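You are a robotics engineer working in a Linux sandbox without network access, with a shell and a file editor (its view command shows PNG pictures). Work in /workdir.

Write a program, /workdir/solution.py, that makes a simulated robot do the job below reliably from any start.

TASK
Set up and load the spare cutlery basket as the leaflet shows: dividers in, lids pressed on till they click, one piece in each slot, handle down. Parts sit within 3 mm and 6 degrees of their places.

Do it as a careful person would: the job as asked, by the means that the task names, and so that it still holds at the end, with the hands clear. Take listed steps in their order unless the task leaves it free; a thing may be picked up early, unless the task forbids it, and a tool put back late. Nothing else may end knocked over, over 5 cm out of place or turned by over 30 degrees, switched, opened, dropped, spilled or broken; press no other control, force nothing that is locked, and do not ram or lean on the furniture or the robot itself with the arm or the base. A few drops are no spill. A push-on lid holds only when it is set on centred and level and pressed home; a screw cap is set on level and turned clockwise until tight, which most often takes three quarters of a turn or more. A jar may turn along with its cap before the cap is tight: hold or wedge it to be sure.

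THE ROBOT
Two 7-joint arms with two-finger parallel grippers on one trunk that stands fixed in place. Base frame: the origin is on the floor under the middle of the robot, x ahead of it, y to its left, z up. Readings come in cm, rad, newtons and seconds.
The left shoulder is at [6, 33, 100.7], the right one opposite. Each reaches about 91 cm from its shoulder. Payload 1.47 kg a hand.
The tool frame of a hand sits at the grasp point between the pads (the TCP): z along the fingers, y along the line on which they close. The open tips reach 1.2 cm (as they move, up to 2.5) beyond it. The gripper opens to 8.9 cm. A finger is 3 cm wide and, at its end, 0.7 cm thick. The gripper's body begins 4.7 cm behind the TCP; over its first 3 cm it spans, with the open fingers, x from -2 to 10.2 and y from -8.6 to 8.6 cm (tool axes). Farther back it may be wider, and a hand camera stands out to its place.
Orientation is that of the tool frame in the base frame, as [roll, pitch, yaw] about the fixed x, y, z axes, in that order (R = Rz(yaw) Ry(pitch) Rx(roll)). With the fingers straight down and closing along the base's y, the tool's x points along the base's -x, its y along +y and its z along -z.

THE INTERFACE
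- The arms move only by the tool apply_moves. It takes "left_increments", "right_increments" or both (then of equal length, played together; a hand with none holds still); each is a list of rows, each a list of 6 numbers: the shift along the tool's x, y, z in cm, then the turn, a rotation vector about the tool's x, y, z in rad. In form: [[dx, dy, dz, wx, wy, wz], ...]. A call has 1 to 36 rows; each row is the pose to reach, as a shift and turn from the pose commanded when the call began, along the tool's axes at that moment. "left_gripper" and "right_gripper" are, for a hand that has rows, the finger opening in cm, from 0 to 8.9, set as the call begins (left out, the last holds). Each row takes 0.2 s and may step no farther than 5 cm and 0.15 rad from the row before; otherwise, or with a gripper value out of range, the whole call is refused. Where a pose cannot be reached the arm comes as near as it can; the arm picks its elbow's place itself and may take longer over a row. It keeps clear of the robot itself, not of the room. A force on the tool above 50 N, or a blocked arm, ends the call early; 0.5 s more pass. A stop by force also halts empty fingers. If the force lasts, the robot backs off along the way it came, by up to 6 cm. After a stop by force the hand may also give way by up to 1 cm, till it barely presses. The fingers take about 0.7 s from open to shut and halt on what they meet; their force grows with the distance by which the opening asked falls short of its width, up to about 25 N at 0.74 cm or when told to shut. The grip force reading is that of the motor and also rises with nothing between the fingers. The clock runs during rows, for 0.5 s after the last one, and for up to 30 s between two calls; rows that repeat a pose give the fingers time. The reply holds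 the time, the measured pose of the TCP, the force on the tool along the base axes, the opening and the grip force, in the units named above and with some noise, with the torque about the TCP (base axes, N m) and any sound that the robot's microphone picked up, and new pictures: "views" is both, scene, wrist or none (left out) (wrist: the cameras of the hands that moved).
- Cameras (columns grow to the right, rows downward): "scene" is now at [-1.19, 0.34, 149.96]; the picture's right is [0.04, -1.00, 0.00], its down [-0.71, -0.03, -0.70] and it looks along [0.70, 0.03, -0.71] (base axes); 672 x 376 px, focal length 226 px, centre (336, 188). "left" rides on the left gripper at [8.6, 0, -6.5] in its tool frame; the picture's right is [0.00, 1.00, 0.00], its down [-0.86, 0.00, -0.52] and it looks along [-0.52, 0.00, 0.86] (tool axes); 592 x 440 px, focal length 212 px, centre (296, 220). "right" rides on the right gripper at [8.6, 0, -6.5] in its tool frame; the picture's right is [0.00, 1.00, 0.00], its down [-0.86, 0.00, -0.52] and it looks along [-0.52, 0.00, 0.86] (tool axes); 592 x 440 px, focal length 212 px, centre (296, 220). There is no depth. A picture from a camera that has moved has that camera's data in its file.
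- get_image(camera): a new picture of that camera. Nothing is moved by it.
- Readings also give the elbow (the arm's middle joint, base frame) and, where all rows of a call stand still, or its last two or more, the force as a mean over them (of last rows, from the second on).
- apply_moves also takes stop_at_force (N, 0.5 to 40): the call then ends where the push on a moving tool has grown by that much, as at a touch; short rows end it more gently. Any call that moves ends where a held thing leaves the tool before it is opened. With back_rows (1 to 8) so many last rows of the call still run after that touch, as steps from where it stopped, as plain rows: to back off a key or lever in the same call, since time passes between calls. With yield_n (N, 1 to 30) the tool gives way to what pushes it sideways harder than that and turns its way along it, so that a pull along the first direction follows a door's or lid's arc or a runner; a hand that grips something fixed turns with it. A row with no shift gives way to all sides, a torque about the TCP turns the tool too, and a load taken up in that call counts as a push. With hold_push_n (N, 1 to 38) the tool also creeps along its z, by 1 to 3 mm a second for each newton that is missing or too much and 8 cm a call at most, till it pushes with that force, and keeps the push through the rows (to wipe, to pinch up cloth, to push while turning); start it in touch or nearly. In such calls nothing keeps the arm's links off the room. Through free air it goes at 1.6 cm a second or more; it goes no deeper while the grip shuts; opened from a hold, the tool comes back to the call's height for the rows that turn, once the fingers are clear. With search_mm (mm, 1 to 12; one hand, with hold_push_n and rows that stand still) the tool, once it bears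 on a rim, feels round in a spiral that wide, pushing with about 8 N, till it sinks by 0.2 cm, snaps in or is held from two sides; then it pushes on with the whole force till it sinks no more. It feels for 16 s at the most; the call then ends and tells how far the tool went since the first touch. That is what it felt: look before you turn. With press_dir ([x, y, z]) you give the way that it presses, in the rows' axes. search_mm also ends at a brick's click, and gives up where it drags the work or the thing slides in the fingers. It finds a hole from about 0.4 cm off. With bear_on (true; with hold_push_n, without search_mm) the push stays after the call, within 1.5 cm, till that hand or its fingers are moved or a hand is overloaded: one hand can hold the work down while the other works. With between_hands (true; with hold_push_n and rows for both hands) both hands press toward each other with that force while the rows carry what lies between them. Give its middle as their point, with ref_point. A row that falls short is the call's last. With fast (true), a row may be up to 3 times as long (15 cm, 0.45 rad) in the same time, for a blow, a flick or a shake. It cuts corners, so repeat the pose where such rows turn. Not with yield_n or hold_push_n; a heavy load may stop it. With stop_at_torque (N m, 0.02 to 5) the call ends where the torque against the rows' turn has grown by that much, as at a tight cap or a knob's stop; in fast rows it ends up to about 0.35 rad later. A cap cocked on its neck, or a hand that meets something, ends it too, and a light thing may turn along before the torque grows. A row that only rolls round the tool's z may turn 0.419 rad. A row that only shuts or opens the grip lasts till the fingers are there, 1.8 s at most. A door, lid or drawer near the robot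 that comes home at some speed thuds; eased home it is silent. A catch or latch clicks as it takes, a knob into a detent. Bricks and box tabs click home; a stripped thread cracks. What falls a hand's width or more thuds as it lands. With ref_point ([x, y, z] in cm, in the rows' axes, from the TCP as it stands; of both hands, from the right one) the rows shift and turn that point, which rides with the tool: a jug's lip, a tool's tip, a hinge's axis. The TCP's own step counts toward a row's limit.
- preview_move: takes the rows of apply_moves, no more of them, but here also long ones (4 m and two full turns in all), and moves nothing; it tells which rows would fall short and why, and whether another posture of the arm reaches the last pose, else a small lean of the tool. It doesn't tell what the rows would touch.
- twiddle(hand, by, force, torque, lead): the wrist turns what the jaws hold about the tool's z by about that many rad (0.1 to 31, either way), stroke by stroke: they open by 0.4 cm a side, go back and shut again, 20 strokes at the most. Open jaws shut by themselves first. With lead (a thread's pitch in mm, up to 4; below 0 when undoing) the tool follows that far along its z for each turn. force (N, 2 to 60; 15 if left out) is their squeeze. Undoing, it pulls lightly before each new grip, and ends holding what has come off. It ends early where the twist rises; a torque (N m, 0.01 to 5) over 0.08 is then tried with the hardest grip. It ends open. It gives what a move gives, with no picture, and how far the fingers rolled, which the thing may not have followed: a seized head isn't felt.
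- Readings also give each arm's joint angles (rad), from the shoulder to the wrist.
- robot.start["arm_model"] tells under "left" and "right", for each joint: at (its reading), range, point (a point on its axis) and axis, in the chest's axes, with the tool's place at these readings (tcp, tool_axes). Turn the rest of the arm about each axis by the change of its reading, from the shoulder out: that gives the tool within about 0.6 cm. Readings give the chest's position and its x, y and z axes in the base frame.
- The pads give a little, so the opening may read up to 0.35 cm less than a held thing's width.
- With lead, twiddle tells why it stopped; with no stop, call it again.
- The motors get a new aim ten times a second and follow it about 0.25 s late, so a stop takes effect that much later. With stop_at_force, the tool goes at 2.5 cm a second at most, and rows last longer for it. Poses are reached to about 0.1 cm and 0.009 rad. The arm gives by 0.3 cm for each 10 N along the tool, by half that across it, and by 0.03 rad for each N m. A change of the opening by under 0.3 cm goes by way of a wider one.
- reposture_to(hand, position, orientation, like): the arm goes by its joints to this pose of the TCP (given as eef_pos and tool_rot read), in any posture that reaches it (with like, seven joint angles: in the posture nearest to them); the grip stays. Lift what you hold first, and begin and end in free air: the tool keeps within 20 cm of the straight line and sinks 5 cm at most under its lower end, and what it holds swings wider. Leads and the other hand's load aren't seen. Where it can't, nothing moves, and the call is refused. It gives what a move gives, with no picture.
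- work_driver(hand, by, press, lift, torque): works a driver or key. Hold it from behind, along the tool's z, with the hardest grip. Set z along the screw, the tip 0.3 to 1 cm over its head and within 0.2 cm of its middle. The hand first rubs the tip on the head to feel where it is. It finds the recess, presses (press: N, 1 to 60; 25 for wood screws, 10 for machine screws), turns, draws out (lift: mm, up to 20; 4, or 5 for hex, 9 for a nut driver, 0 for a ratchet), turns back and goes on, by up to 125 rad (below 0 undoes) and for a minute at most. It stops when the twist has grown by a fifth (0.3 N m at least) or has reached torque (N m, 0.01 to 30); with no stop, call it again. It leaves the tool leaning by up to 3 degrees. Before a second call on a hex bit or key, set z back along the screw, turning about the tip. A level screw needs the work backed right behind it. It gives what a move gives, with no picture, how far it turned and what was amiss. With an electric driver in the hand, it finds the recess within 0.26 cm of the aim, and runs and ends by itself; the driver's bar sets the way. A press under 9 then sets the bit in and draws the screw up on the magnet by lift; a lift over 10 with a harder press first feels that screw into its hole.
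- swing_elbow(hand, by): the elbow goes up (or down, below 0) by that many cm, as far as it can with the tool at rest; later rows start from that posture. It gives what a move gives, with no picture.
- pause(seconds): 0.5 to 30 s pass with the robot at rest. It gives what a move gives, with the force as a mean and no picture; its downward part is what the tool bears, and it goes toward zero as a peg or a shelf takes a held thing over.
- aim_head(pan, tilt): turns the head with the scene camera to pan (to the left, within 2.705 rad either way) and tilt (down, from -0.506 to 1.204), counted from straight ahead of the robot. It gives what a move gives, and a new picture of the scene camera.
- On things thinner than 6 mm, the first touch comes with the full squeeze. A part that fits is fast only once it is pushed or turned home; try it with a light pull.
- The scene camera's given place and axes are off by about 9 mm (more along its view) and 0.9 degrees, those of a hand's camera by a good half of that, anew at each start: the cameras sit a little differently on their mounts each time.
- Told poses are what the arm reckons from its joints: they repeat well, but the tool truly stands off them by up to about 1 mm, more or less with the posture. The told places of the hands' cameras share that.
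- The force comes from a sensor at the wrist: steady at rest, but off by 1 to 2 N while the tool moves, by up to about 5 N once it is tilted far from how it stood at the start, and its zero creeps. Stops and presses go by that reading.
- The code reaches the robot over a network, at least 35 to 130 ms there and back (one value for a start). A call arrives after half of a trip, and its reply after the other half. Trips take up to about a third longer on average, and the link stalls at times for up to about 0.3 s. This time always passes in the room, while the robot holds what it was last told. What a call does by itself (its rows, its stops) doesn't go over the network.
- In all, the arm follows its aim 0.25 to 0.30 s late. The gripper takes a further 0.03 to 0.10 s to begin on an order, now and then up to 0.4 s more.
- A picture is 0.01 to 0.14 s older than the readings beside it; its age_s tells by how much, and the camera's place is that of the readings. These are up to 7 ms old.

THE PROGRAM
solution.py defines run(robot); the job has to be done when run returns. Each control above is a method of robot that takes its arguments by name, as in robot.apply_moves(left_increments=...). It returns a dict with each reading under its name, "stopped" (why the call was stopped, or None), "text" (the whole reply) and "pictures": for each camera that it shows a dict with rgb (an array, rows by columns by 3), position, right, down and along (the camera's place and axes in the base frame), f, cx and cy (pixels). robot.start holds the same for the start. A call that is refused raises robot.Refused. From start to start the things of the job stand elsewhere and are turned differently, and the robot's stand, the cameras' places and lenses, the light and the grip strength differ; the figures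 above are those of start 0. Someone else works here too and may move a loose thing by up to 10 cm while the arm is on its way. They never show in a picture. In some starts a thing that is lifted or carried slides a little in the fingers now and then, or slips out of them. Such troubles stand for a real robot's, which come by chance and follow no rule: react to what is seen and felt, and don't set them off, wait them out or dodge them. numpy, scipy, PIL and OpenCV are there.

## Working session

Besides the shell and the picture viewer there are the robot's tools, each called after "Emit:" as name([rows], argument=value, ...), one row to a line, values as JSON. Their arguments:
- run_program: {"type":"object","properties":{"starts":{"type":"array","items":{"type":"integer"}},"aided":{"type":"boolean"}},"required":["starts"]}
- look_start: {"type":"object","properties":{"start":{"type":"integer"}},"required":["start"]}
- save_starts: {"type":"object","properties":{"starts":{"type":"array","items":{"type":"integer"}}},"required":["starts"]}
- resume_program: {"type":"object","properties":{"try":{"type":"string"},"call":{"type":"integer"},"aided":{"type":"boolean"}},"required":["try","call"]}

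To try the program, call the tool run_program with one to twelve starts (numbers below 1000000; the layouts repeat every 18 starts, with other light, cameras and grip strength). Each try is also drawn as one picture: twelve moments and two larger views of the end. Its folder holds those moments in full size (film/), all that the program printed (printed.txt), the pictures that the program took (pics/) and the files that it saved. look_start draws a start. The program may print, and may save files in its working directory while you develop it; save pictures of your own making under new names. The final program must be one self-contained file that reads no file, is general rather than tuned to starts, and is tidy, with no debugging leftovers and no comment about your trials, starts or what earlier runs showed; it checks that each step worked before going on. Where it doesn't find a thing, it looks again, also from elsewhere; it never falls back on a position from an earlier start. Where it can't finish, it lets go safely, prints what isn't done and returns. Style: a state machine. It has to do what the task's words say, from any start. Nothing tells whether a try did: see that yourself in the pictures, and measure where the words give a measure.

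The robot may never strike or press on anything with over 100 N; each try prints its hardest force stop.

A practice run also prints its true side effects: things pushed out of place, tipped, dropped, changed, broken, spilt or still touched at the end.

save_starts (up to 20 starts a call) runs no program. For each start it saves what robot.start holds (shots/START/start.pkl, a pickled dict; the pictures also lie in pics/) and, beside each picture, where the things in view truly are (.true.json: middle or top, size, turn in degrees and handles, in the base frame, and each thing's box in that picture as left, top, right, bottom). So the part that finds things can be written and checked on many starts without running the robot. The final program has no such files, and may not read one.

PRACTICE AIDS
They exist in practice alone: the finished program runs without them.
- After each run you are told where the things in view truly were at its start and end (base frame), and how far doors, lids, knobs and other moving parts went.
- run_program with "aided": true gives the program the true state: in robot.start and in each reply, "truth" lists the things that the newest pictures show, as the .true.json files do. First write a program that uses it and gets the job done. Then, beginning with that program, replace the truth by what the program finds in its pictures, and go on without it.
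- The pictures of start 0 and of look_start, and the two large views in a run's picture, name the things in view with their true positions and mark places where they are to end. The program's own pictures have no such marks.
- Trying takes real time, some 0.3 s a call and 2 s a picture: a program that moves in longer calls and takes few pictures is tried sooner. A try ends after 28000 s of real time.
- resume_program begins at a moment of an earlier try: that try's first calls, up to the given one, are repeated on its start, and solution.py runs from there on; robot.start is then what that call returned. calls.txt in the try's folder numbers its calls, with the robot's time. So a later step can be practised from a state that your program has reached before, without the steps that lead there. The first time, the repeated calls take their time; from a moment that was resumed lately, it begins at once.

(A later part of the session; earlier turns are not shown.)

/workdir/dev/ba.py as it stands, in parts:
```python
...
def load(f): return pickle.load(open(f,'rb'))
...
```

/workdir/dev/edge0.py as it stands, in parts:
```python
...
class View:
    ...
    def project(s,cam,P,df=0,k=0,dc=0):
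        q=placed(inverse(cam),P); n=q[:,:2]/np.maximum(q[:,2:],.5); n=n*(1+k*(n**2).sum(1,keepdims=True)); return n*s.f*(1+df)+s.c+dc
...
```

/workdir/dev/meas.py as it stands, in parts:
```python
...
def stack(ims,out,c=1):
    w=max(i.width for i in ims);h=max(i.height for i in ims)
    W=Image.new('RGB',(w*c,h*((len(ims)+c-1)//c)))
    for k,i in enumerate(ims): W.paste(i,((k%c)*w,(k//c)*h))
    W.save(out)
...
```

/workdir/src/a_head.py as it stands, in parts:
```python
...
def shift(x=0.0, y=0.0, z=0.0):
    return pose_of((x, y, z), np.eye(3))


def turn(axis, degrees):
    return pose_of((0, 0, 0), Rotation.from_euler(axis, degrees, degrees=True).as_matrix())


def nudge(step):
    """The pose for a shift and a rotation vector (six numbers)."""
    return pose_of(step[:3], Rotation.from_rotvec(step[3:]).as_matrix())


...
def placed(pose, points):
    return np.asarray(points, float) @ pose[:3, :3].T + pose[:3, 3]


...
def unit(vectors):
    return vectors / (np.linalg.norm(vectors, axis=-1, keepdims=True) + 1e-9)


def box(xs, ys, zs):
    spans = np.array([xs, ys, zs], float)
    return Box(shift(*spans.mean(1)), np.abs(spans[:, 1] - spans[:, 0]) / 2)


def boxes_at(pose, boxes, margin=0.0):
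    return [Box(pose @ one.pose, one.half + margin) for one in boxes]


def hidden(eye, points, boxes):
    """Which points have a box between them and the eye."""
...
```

```bash
cd /workdir; cat > dev/t2.py <<'E'
import pickle,glob,numpy as np
from PIL import Image
np.set_printoptions(linewidth=200)
d=pickle.load(open(glob.glob('runs/005_start6/s011*')[0],'rb')); a=np.asarray(d['rgb']).astype(float)
Y=a@[.299,.587,.114]
for c in range(160,420,12):
    r=slice(233,248); o=[]
    for F in (Y,a[...,2]-Y,a[...,0]-Y,a[...,2]-.5*a[...,0]):
        p=F[r,c-1:c+2].mean(1); g=np.abs(np.diff(p)); k=g[2:-2].argmax()+2; w=g[k-2:k+3]; o.append(233.5+(w*np.arange(k-2,k+3)).sum()/w.sum())
    print(c,np.round(o,2),Y[236:245,c].astype(int),(a[...,0]-Y)[236:245,c].astype(int))
Image.fromarray(a[200:260,250:440].astype(np.uint8)).resize((1900,600),Image.NEAREST).save('tmp/a.png')
E
python3 dev/t2.py
```

```text
160 [237.07 237.76 237.66 237.36] [212 164 112 112 115 116 116 116 120] [ 1  7 16 23 26 26 26 26 26]
172 [237.24 238.11 237.78 237.43] [214 173 107 101 105 108 112 117 119] [ 1  5 14 21 24 25 25 26 26]
184 [237.42 238.02 237.86 237.59] [203 180 117 108 112 114 116 117 120] [ 2  6 15 23 26 26 26 26 26]
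196 [237.35 238.08 238.14 237.59] [197 170 120 115 120 122 120 121 122] [ 4  7 14 21 24 25 26 26 25]
208 [237.59 238.26 238.18 237.74] [205 197 129 110 113 115 119 119 118] [ 3  6 13 21 25 26 26 25 25]
220 [237.75 238.4  238.27 237.84] [223 223 139 107 112 114 113 114 116] [ 2  5 12 20 25 26 26 26 26]
232 [237.69 238.62 238.59 237.89] [208 209 124 103 107 106 103 102 102] [ 4  5 10 16 22 23 23 24 24]
244 [237.79 238.72 238.56 237.98] [182 188 123  89  92  98  99 100  99] [ 5  5 10 17 21 22 22 23 22]
256 [238.28 239.38 238.93 238.39] [200 204 159  84  71  75  74  74  73] [ 5  4  7 12 17 20 20 20 20]
268 [238.61 239.75 239.5  238.64] [203 207 178  86  42  47  50  50  50] [ 5  4  4  8 13 16 17 17 17]
280 [238.81 239.62 239.99 238.79] [176 181 173  80  27  34  36  38  38] [ 5  5  6  8 10 13 13 14 14]
292 [238.85 240.61 240.26 238.99] [159 163 164  90  35  34  38  37  36] [ 6  6  5  6  8 11 13 13 14]
304 [239.28 240.57 240.51 239.35] [166 171 173 113  42  25  30  30  30] [ 5  4  3  3  5  8 10 11 11]
316 [239.37 240.77 240.47 239.42] [159 162 167 117  42  15  20  20  21] [ 3  3  2  1  3  7  9 10 10]
328 [239.74 240.65 240.58 239.71] [151 152 156 140  58  11  17  17  17] [3 2 1 0 2 5 7 8 9]
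340 [239.8  240.68 240.37 239.84] [141 141 143 134  63  11  14  17  16] [1 1 2 1 3 7 8 9 8]
352 [239.94 240.58 240.43 240.01] [127 126 129 127  65  18  15  18  18] [1 1 1 2 3 6 9 9 9]
364 [239.81 240.74 241.06 239.96] [104 102 109 112  61  17  15  17  17] [0 1 1 1 3 5 7 8 8]
376 [240.49 241.2  241.04 240.55] [66 62 65 67 54 20 13 16 17] [0 0 1 1 3 5 7 8 8]
388 [240.87 241.35 241.12 240.84] [90 92 91 90 86 35 15 19 20] [ 0  0  0  0  0  4  7 10 10]
400 [240.88 241.51 241.46 240.86] [135 138 138 141 141  60  13  19  19] [ 0 -1 -1 -1  0  3  7  9 10]
412 [240.88 241.45 241.73 240.95] [158 157 157 161 165  80  10   7   8] [ 0  0 -1  0 -1  0  2  4  5]
```

View /workdir/tmp/a.png

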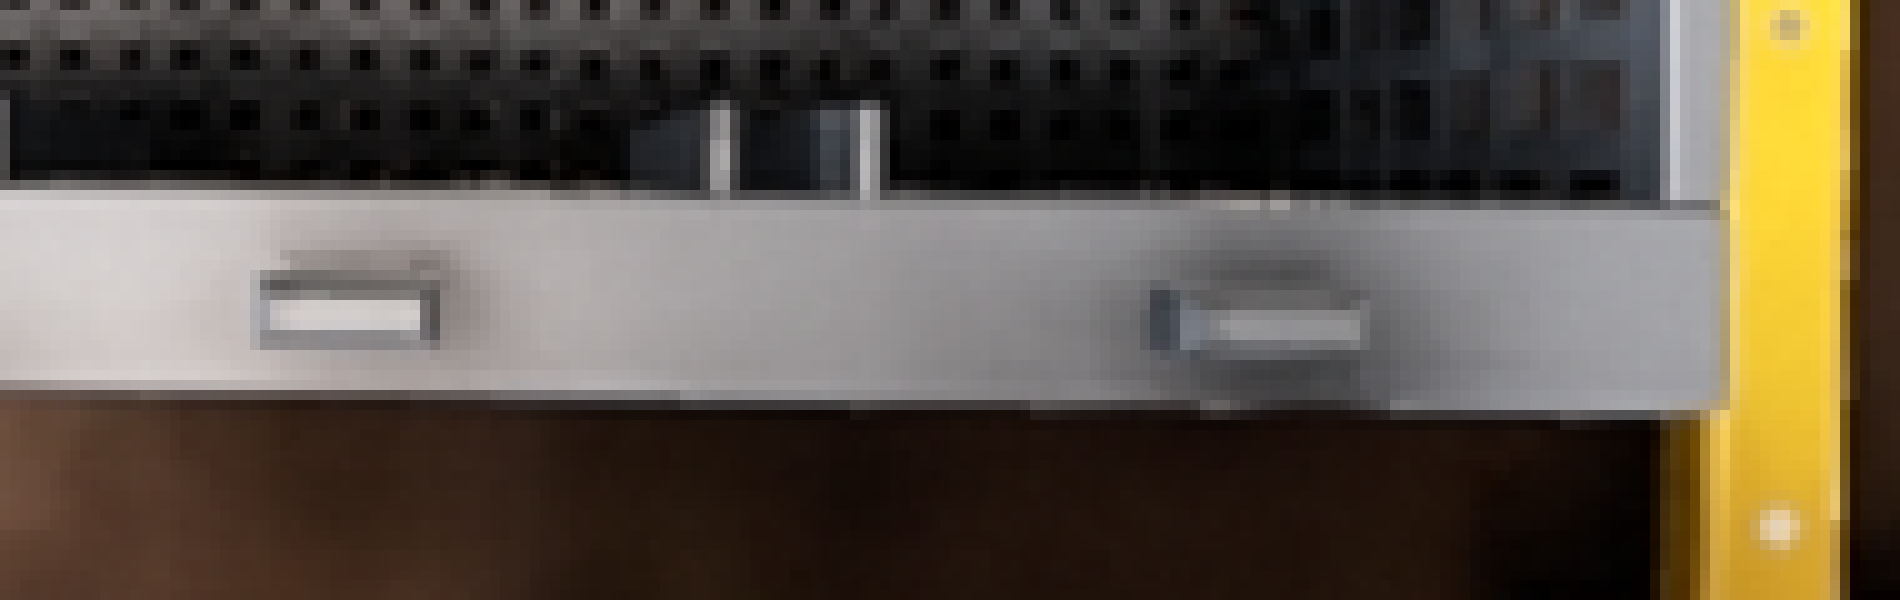

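```bash
cd /workdir; cat > dev/edge1.py <<'E'
exec(open('/workdir/dev/edge0.py').read().split("def ring")[0])
import os
GAM=float(os.environ.get('GAM',1)); SG=float(os.environ.get('SG',.7))
def line(a,b,o,sp=.4):
    a,b=np.array(a,float),np.array(b,float); t=np.linspace(0,1,30 if abs(a[1]-b[1])<1 else 60)[:,None]
    return a+t*(b-a),np.tile(unit(b-a),(len(t),1)),np.tile(o,(len(t),1)).astype(float)
def rim(d):
    L=[]
    for s in (1,-1):
        L+=[line((s*d[0],-12,7.9),(s*d[0],12,7.9),(s,0,0)),line((s*d[2],-11.5,7.9),(s*d[2],11.5,7.9),(-s,0,0)),
            line((-4.9,s*d[1],7.9+d[4]),(4.9,s*d[1],7.9+d[4]),(0,s,0)),line((-4.9,s*d[3],7.9+d[4]),(4.9,s*d[3],7.9+d[4]),(0,-s,0))]
    return [np.vstack(a) for a in zip(*L)]
def profiles(F,uv,n,r):
    s=np.arange(-r-.5,r+.51,.25); t=n[:,::-1]*[1,-1]; acc=0
    for k in (-1,0,1):
        g=(uv+k*t)[:,None]+s[None,:,None]*n[:,None]; g=g.astype(np.float32)
        acc=acc+cv2.remap(F,g[...,0],g[...,1],cv2.INTER_CUBIC,borderMode=cv2.BORDER_REPLICATE)/3
    return s[2:-2],acc[:,:-4]-acc[:,4:]
def find(v,cam,obj,S,r,coarse,ex):
    P,T,O=S; W=placed(obj,P); uv=v.project(cam,W,*ex)
    t=unit(v.project(cam,placed(obj,P+.01*T),*ex)-uv); n=t[:,::-1]*[1,-1]; n*=np.sign(((v.project(cam,placed(obj,P+.01*O),*ex)-uv)*n).sum(1))[:,None]
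    tabs=boxes_at(obj,[box((s*5.75,s*6.25),(y-.6,y+.6),(7.9,8.6)) for s in (1,-1) for y in (-9,-3,3,9)],.15)
    ok=~hidden(cam[:3,3],W,v.blind+tabs)&(uv>3).all(1)&(uv<[588,436]).all(1)
    if SIL: ok&=(((cam[:3,3]-W)*(O@obj[:3,:3].T)).sum(1)<0)|(np.abs(P[:,0])<5.5)&(np.abs(P[:,1])<12.1)&(SIL==1)
    idx=np.where(ok)[0]; uv=uv[ok]; n=n[ok]
    F=v.rgb@np.array([-.5,0,1],np.float32)
    if coarse:
        s,e=profiles(F,uv,n,coarse*2); e=np.clip(cv2.GaussianBlur(e,(0,0),sigmaX=3,sigmaY=.01),-4,12)
        rel=uv-uv.mean(0); rad=np.sqrt((rel**2).sum(1).mean())
        J=np.c_[n,(rel[:,::-1]*[1,-1]*n).sum(1)/rad,(rel*n).sum(1)/rad]
        a=np.arange(-coarse,coarse+.1,1); b=np.arange(-4,4.1,2)
        G=np.stack(np.meshgrid(a,a,b,b),-1).reshape(-1,4); k=np.clip(np.rint((G@J.T-s[0])*4).astype(int),0,len(s)-1)
        sc=e[np.arange(len(uv)),k].mean(1); g=G[sc.argmax()]; uv=uv+n*(J@g)[:,None]
    if r<2:
        Y=cv2.GaussianBlur(255*(v.rgb@np.array([.299,.587,.114],np.float32)/255)**GAM,(0,0),SG); s,e=profiles(Y,uv,n,r); e=np.abs(e)
    else: s,e=profiles(F,uv,n,r)
    k=e[:,1:-1].argmax(1)+1; i=np.arange(len(k)); a,b,c=e[i,k-1],e[i,k],e[i,k+1]
    good=(b>=a)&(b>=c)&(b>8); off=s[k]+.25*.5*(a-c)/np.minimum(a-2*b+c,-1e-6)
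    return idx[good],(uv+n*off[:,None])[good],n[good],len(idx)
SIL=int(os.environ.get('SIL',1))
def calib(V,free,show=False,x0=None):
    x=np.r_[np.zeros(6),59.2,-7.45,74.8,0, 6.55,12.35,5.2,11.9,0, 0,0,0,0] if x0 is None else x0.copy()
    sig=np.r_[[1]*3,[.03]*3,3,3,3,10,[.3]*5,.02,.02,3,3]; x00=x.copy(); free=np.array(free)
    obj=lambda x:shift(*x[6:9])@turn('z',x[9])
    for r,co in ((2.5,10),(2,0),(1.5,0),(1.5,0)):
        M=[find(v,v.told@nudge(x[:6]),obj(x),rim(x[10:15]),r,co,(x[15],x[16],x[17:19])) for v in V]
        def res(y,split=False):
            z=x.copy(); z[free]=y; P=rim(z[10:15])[0]
            o=[((v.project(v.told@nudge(z[:6]),placed(obj(z),P[m[0]]),z[15],z[16],z[17:19])-m[1])*m[2]).sum(1) for v,m in zip(V,M)]
            return o if split else np.concatenate(o+[(y-x00[free])/sig[free]*.5])
        y=least_squares(res,x[free],loss='soft_l1',f_scale=.5,x_scale=sig[free]).x; o=res(y,True); x[free]=y
    print(np.round(x[:3],2),np.round(np.degrees(x[3:6]),2),np.round(x[6:15],2),np.round(x[15:],4),'med',np.round(np.median(np.abs(np.concatenate(o))),3))
    if show:
        print([ (len(a),m[3],round(float(np.median(np.abs(a))),2)) for a,m in zip(o,M)])
        ims=[]
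        for v,m,a in zip(V,M,o):
            im=Image.fromarray(v.rgb.astype(np.uint8)); dr=ImageDraw.Draw(im)
            for p,n,e in zip(m[1],m[2],a): dr.line([tuple(p+.5),tuple(p+.5+n*e*15)],fill=(0,255,0))
            ims.append(im)
        sys.path.insert(0,'/workdir/dev'); from meas import stack; stack(ims,'/workdir/tmp/a.png',3)
    return x
np.set_printoptions(suppress=True,linewidth=200)
if __name__=='__main__':
    D=[pickle.load(open(f,'rb')) for f in sorted(glob.glob('/workdir/runs/005_start6/s0*.pkl'))][:12]
    V=[View(d) for d in D]
    x=calib(V,range(15),True); calib(V,range(17)); calib(V,range(19))
    for idx in ([0,2,4,5],[1,3,6,8],[1,2,3,8],[8,9,10,11,0,3]): 
        x0=x.copy(); x0[:6]=0; calib([V[i] for i in idx],range(10),x0=x0)
E
GAM=2 python3 dev/edge1.py; SIL=2 python3 dev/edge1.py;  python3 dev/edge1.py
```

```text
[-0.42  0.21 -0.03] [-0.43  0.12 -0.84] [59.14 -7.39 74.84  0.31  6.54 12.5   5.17 12.   -0.27] [0. 0. 0. 0.] med 0.274
[(258, 284, 0.63), (223, 296, 0.28), (192, 215, 0.12), (202, 249, 0.36), (303, 314, 0.23), (251, 272, 0.27), (171, 212, 0.37), (269, 273, 0.36), (243, 260, 0.19), (208, 233, 0.26), (341, 342, 0.38), (171, 174, 0.18)]
[-0.44  0.2  -0.  ] [-0.48  0.16 -0.83] [59.13 -7.38 74.85  0.31  6.54 12.47  5.17 11.98 -0.23] [ 0.0002 -0.0038  0.      0.    ] med 0.293
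[-0.53  0.23 -0.09] [-0.54 -0.01 -0.87] [59.13 -7.35 74.84  0.33  6.53 12.43  5.17 11.95 -0.2 ] [ 0.0053 -0.0017 -1.8215  0.5627] med 0.27
[-0.42  0.52 -0.62] [-0.62  0.06 -0.32] [59.08 -7.37 75.52 -0.15  6.54 12.5   5.17 12.   -0.27] [0. 0. 0. 0.] med 0.258
[-0.48  0.1   0.03] [-0.71  0.26 -0.28] [59.13 -7.37 74.83 -0.13  6.54 12.5   5.17 12.   -0.27] [0. 0. 0. 0.] med 0.292
[-0.68  0.17 -0.26] [-0.77  0.71 -0.61] [59.06 -7.39 75.13  0.4   6.54 12.5   5.17 12.   -0.27] [0. 0. 0. 0.] med 0.175
[-0.4   0.22  0.07] [-0.45  0.07 -0.94] [59.13 -7.41 74.74  0.37  6.54 12.5   5.17 12.   -0.27] [0. 0. 0. 0.] med 0.234
[-0.44  0.21 -0.09] [-0.48  0.14 -0.81] [59.13 -7.39 74.85  0.3   6.57 12.51  5.18 11.98 -0.22] [0. 0. 0. 0.] med 0.266
[(153, 164, 0.71), (168, 203, 0.24), (162, 163, 0.13), (90, 99, 0.39), (203, 207, 0.26), (124, 152, 0.32), (111, 134, 0.22), (122, 122, 0.4), (114, 120, 0.13), (79, 92, 0.22), (148, 153, 0.4), (85, 87, 0.25)]
[-0.43  0.22 -0.15] [-0.44  0.12 -0.81] [59.13 -7.39 74.85  0.28  6.55 12.48  5.15 11.96 -0.2 ] [ 0.0082 -0.0025  0.      0.    ] med 0.271
[-0.53  0.24 -0.2 ] [-0.58  0.02 -0.84] [59.13 -7.36 74.84  0.31  6.55 12.43  5.15 11.93 -0.14] [ 0.0103 -0.0025 -1.6301  0.7879] med 0.251
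[-0.34  0.32 -0.23] [-0.52 -0.21 -0.25] [59.08 -7.41 75.08 -0.3   6.57 12.51  5.18 11.98 -0.22] [0. 0. 0. 0.] med 0.204
[-0.53  0.13 -0.01] [-0.6   0.39 -0.39] [59.14 -7.39 74.82  0.04  6.57 12.51  5.18 11.98 -0.22] [0. 0. 0. 0.] med 0.222
[-0.78  0.2  -0.34] [-0.69  0.95 -0.61] [59.06 -7.4  75.16  0.54  6.57 12.51  5.18 11.98 -0.22] [0. 0. 0. 0.] med 0.182
[-0.37  0.2   0.07] [-0.48  0.02 -0.94] [59.15 -7.42 74.67  0.35  6.57 12.51  5.18 11.98 -0.22] [0. 0. 0. 0.] med 0.238
[-0.41  0.21 -0.02] [-0.42  0.1  -0.84] [59.14 -7.4  74.84  0.31  6.55 12.51  5.16 11.99 -0.27] [0. 0. 0. 0.] med 0.275
[(259, 284, 0.65), (225, 296, 0.29), (207, 215, 0.12), (220, 249, 0.35), (311, 315, 0.28), (244, 272, 0.3), (177, 212, 0.32), (268, 273, 0.33), (248, 260, 0.17), (217, 233, 0.25), (339, 342, 0.37), (172, 174, 0.2)]
[-0.43  0.2   0.01] [-0.47  0.15 -0.83] [59.14 -7.38 74.84  0.31  6.54 12.48  5.16 11.96 -0.23] [ 0.0003 -0.0041  0.      0.    ] med 0.295
[-0.52  0.22 -0.07] [-0.5  -0.01 -0.87] [59.14 -7.36 74.83  0.33  6.54 12.44  5.15 11.94 -0.2 ] [ 0.005  -0.0021 -1.7579  0.4297] med 0.268
[-0.47  0.82 -1.16] [-0.69  0.19 -0.42] [59.08 -7.38 76.15  0.01  6.55 12.51  5.16 11.99 -0.27] [0. 0. 0. 0.] med 0.285
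[-0.48  0.1   0.04] [-0.7   0.25 -0.29] [59.14 -7.38 74.82 -0.11  6.55 12.51  5.16 11.99 -0.27] [0. 0. 0. 0.] med 0.262
[-0.73  0.19 -0.33] [-0.78  0.84 -0.62] [59.05 -7.4  75.21  0.47  6.55 12.51  5.16 11.99 -0.27] [0. 0. 0. 0.] med 0.183
[-0.38  0.22  0.1 ] [-0.43  0.04 -0.94] [59.14 -7.42 74.72  0.37  6.55 12.51  5.16 11.99 -0.27] [0. 0. 0. 0.] med 0.237
```

View /workdir/tmp/a.png

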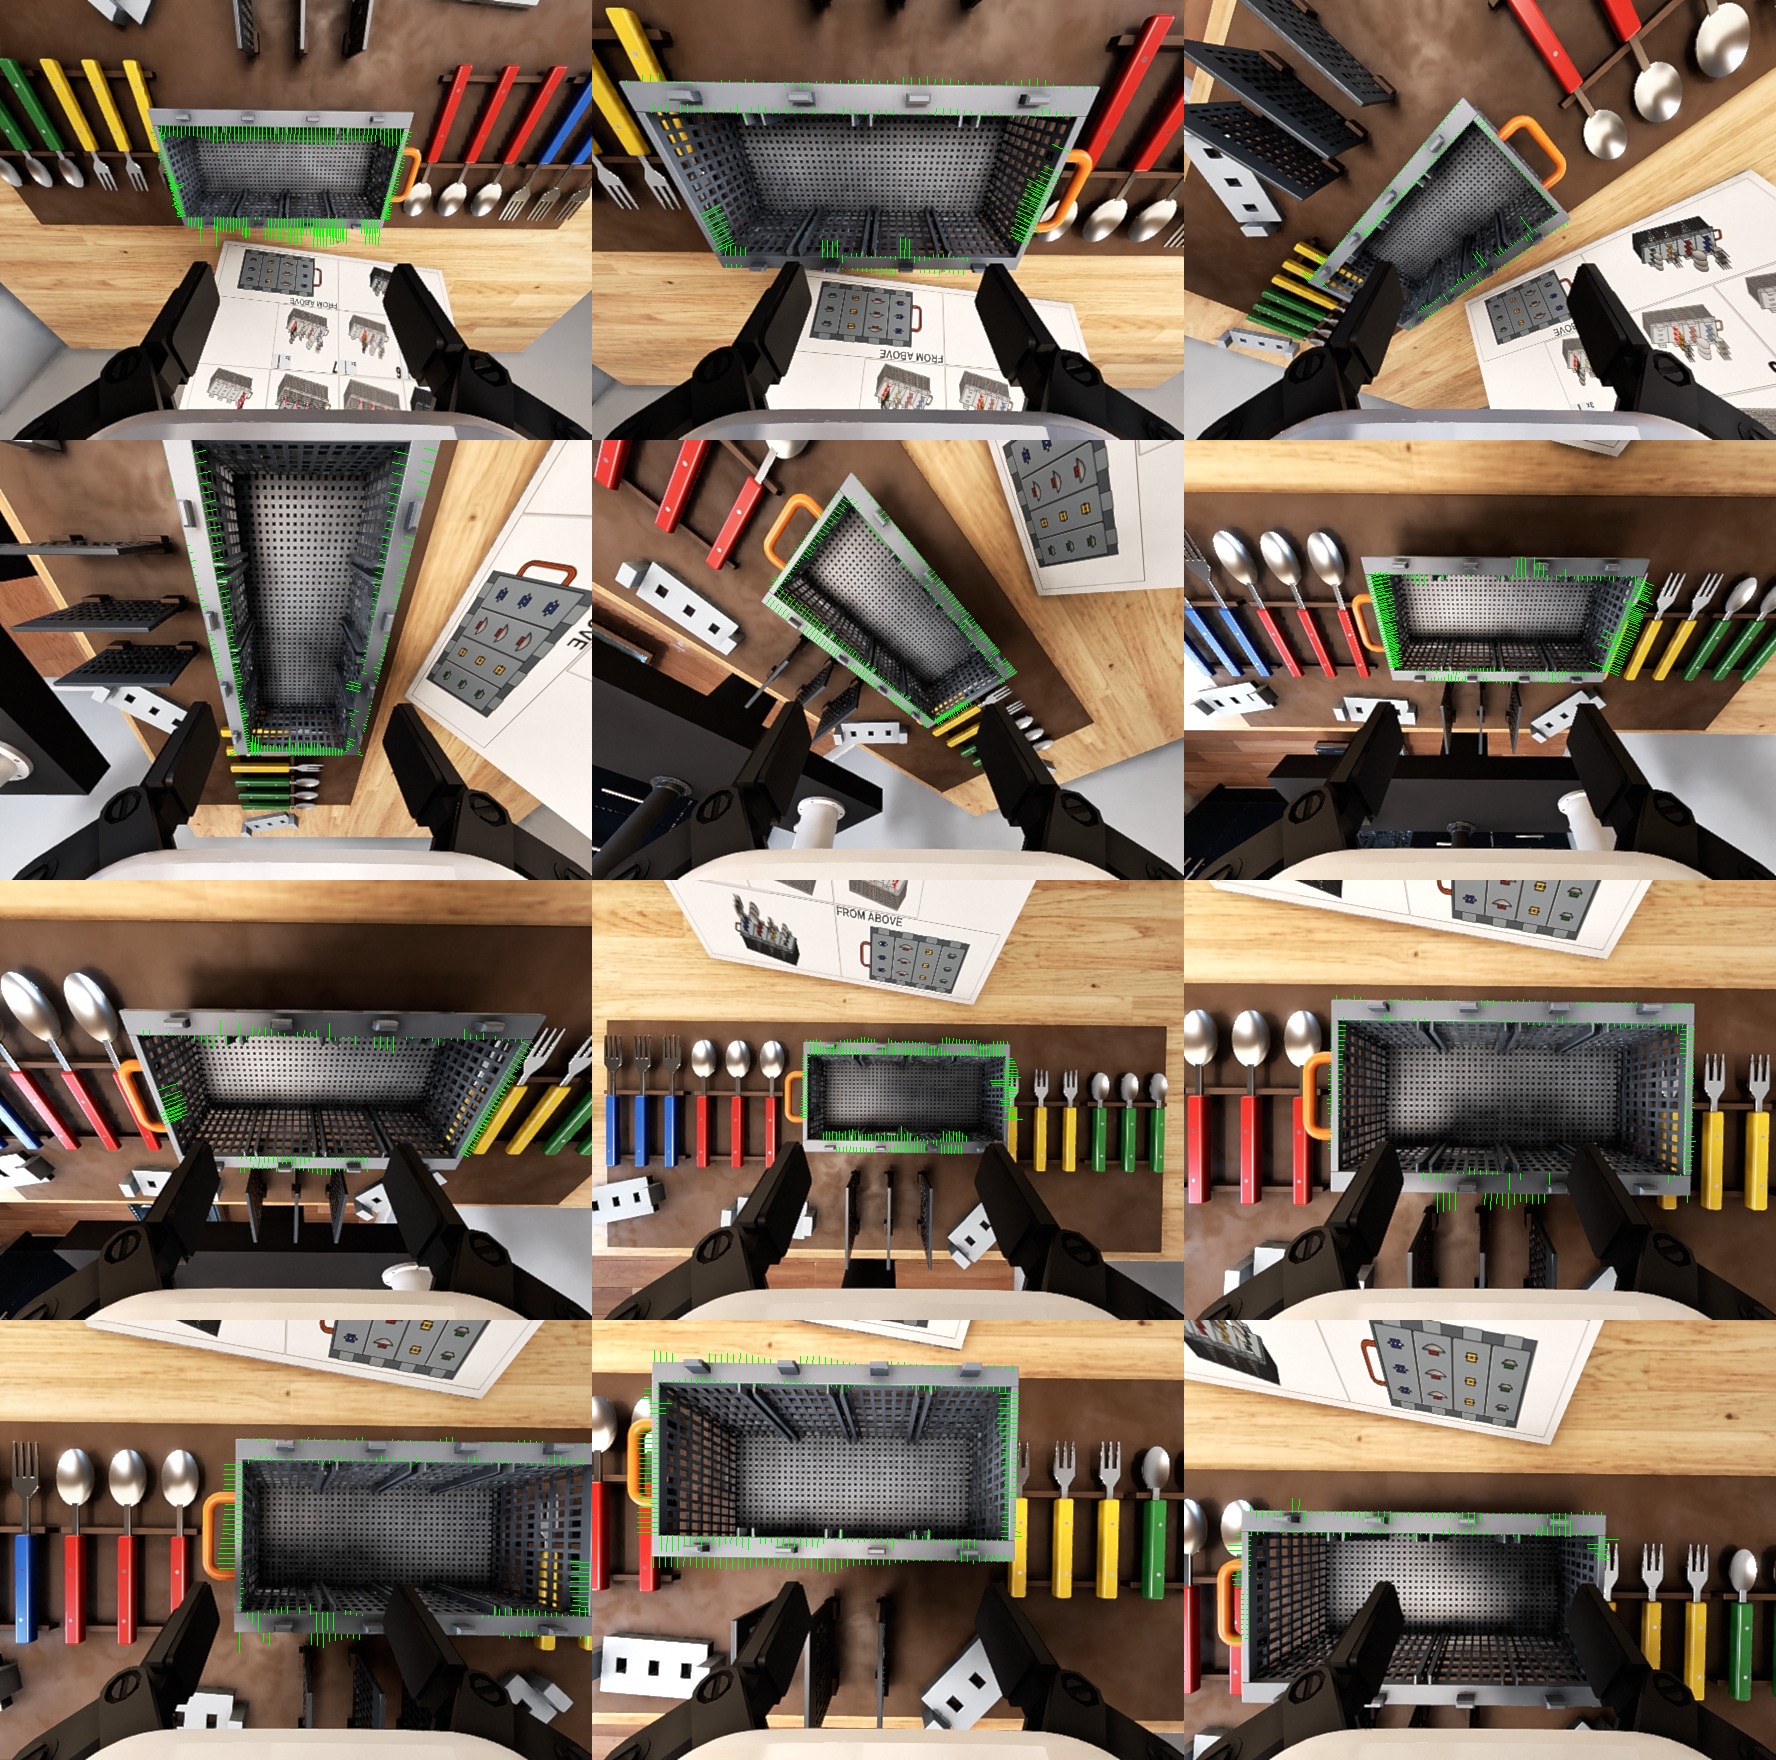

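```bash
cd /workdir; ls src dev; cat runs/008_start6/calls.txt | sed -n 45,52p; ls runs/008_start6/film | head -20
```

```text
dev:
ba.py
base0.py
edge0.py
edge1.py
kin.py
meas.py
mont.py
pm.py
t1.py
t2.py

src:
a_head.py
45 60.8 s get_image
46 60.9 s get_image
47 63.0 s apply_moves
48 66.2 s apply_moves
49 72.0 s reposture_to
50 73.3 s apply_moves
51 75.3 s apply_moves
52 77.2 s apply_moves
00_61s.png
01_72s.png
02_87s.png
03_103s.png
04_126s.png
05_144s.png
06_173s.png
07_192s.png
08_216s.png
09_241s.png
10_284s.png
11_293s.png
```

```bash
cd /workdir; python3 - <<'E'
import pickle,numpy as np,sys
sys.path.insert(0,'dev')
from meas import stack
from PIL import Image
ims=[]
for i in range(18):
    s=pickle.load(open(f'shots/{i}/start.pkl','rb'))
    ims.append(Image.fromarray(np.asarray(s['pictures']['right' if i%2 else 'left']['rgb'])).crop((40,0,552,330)))
stack(ims,'tmp/a.png',4)
E
```

```text
(no output)
```

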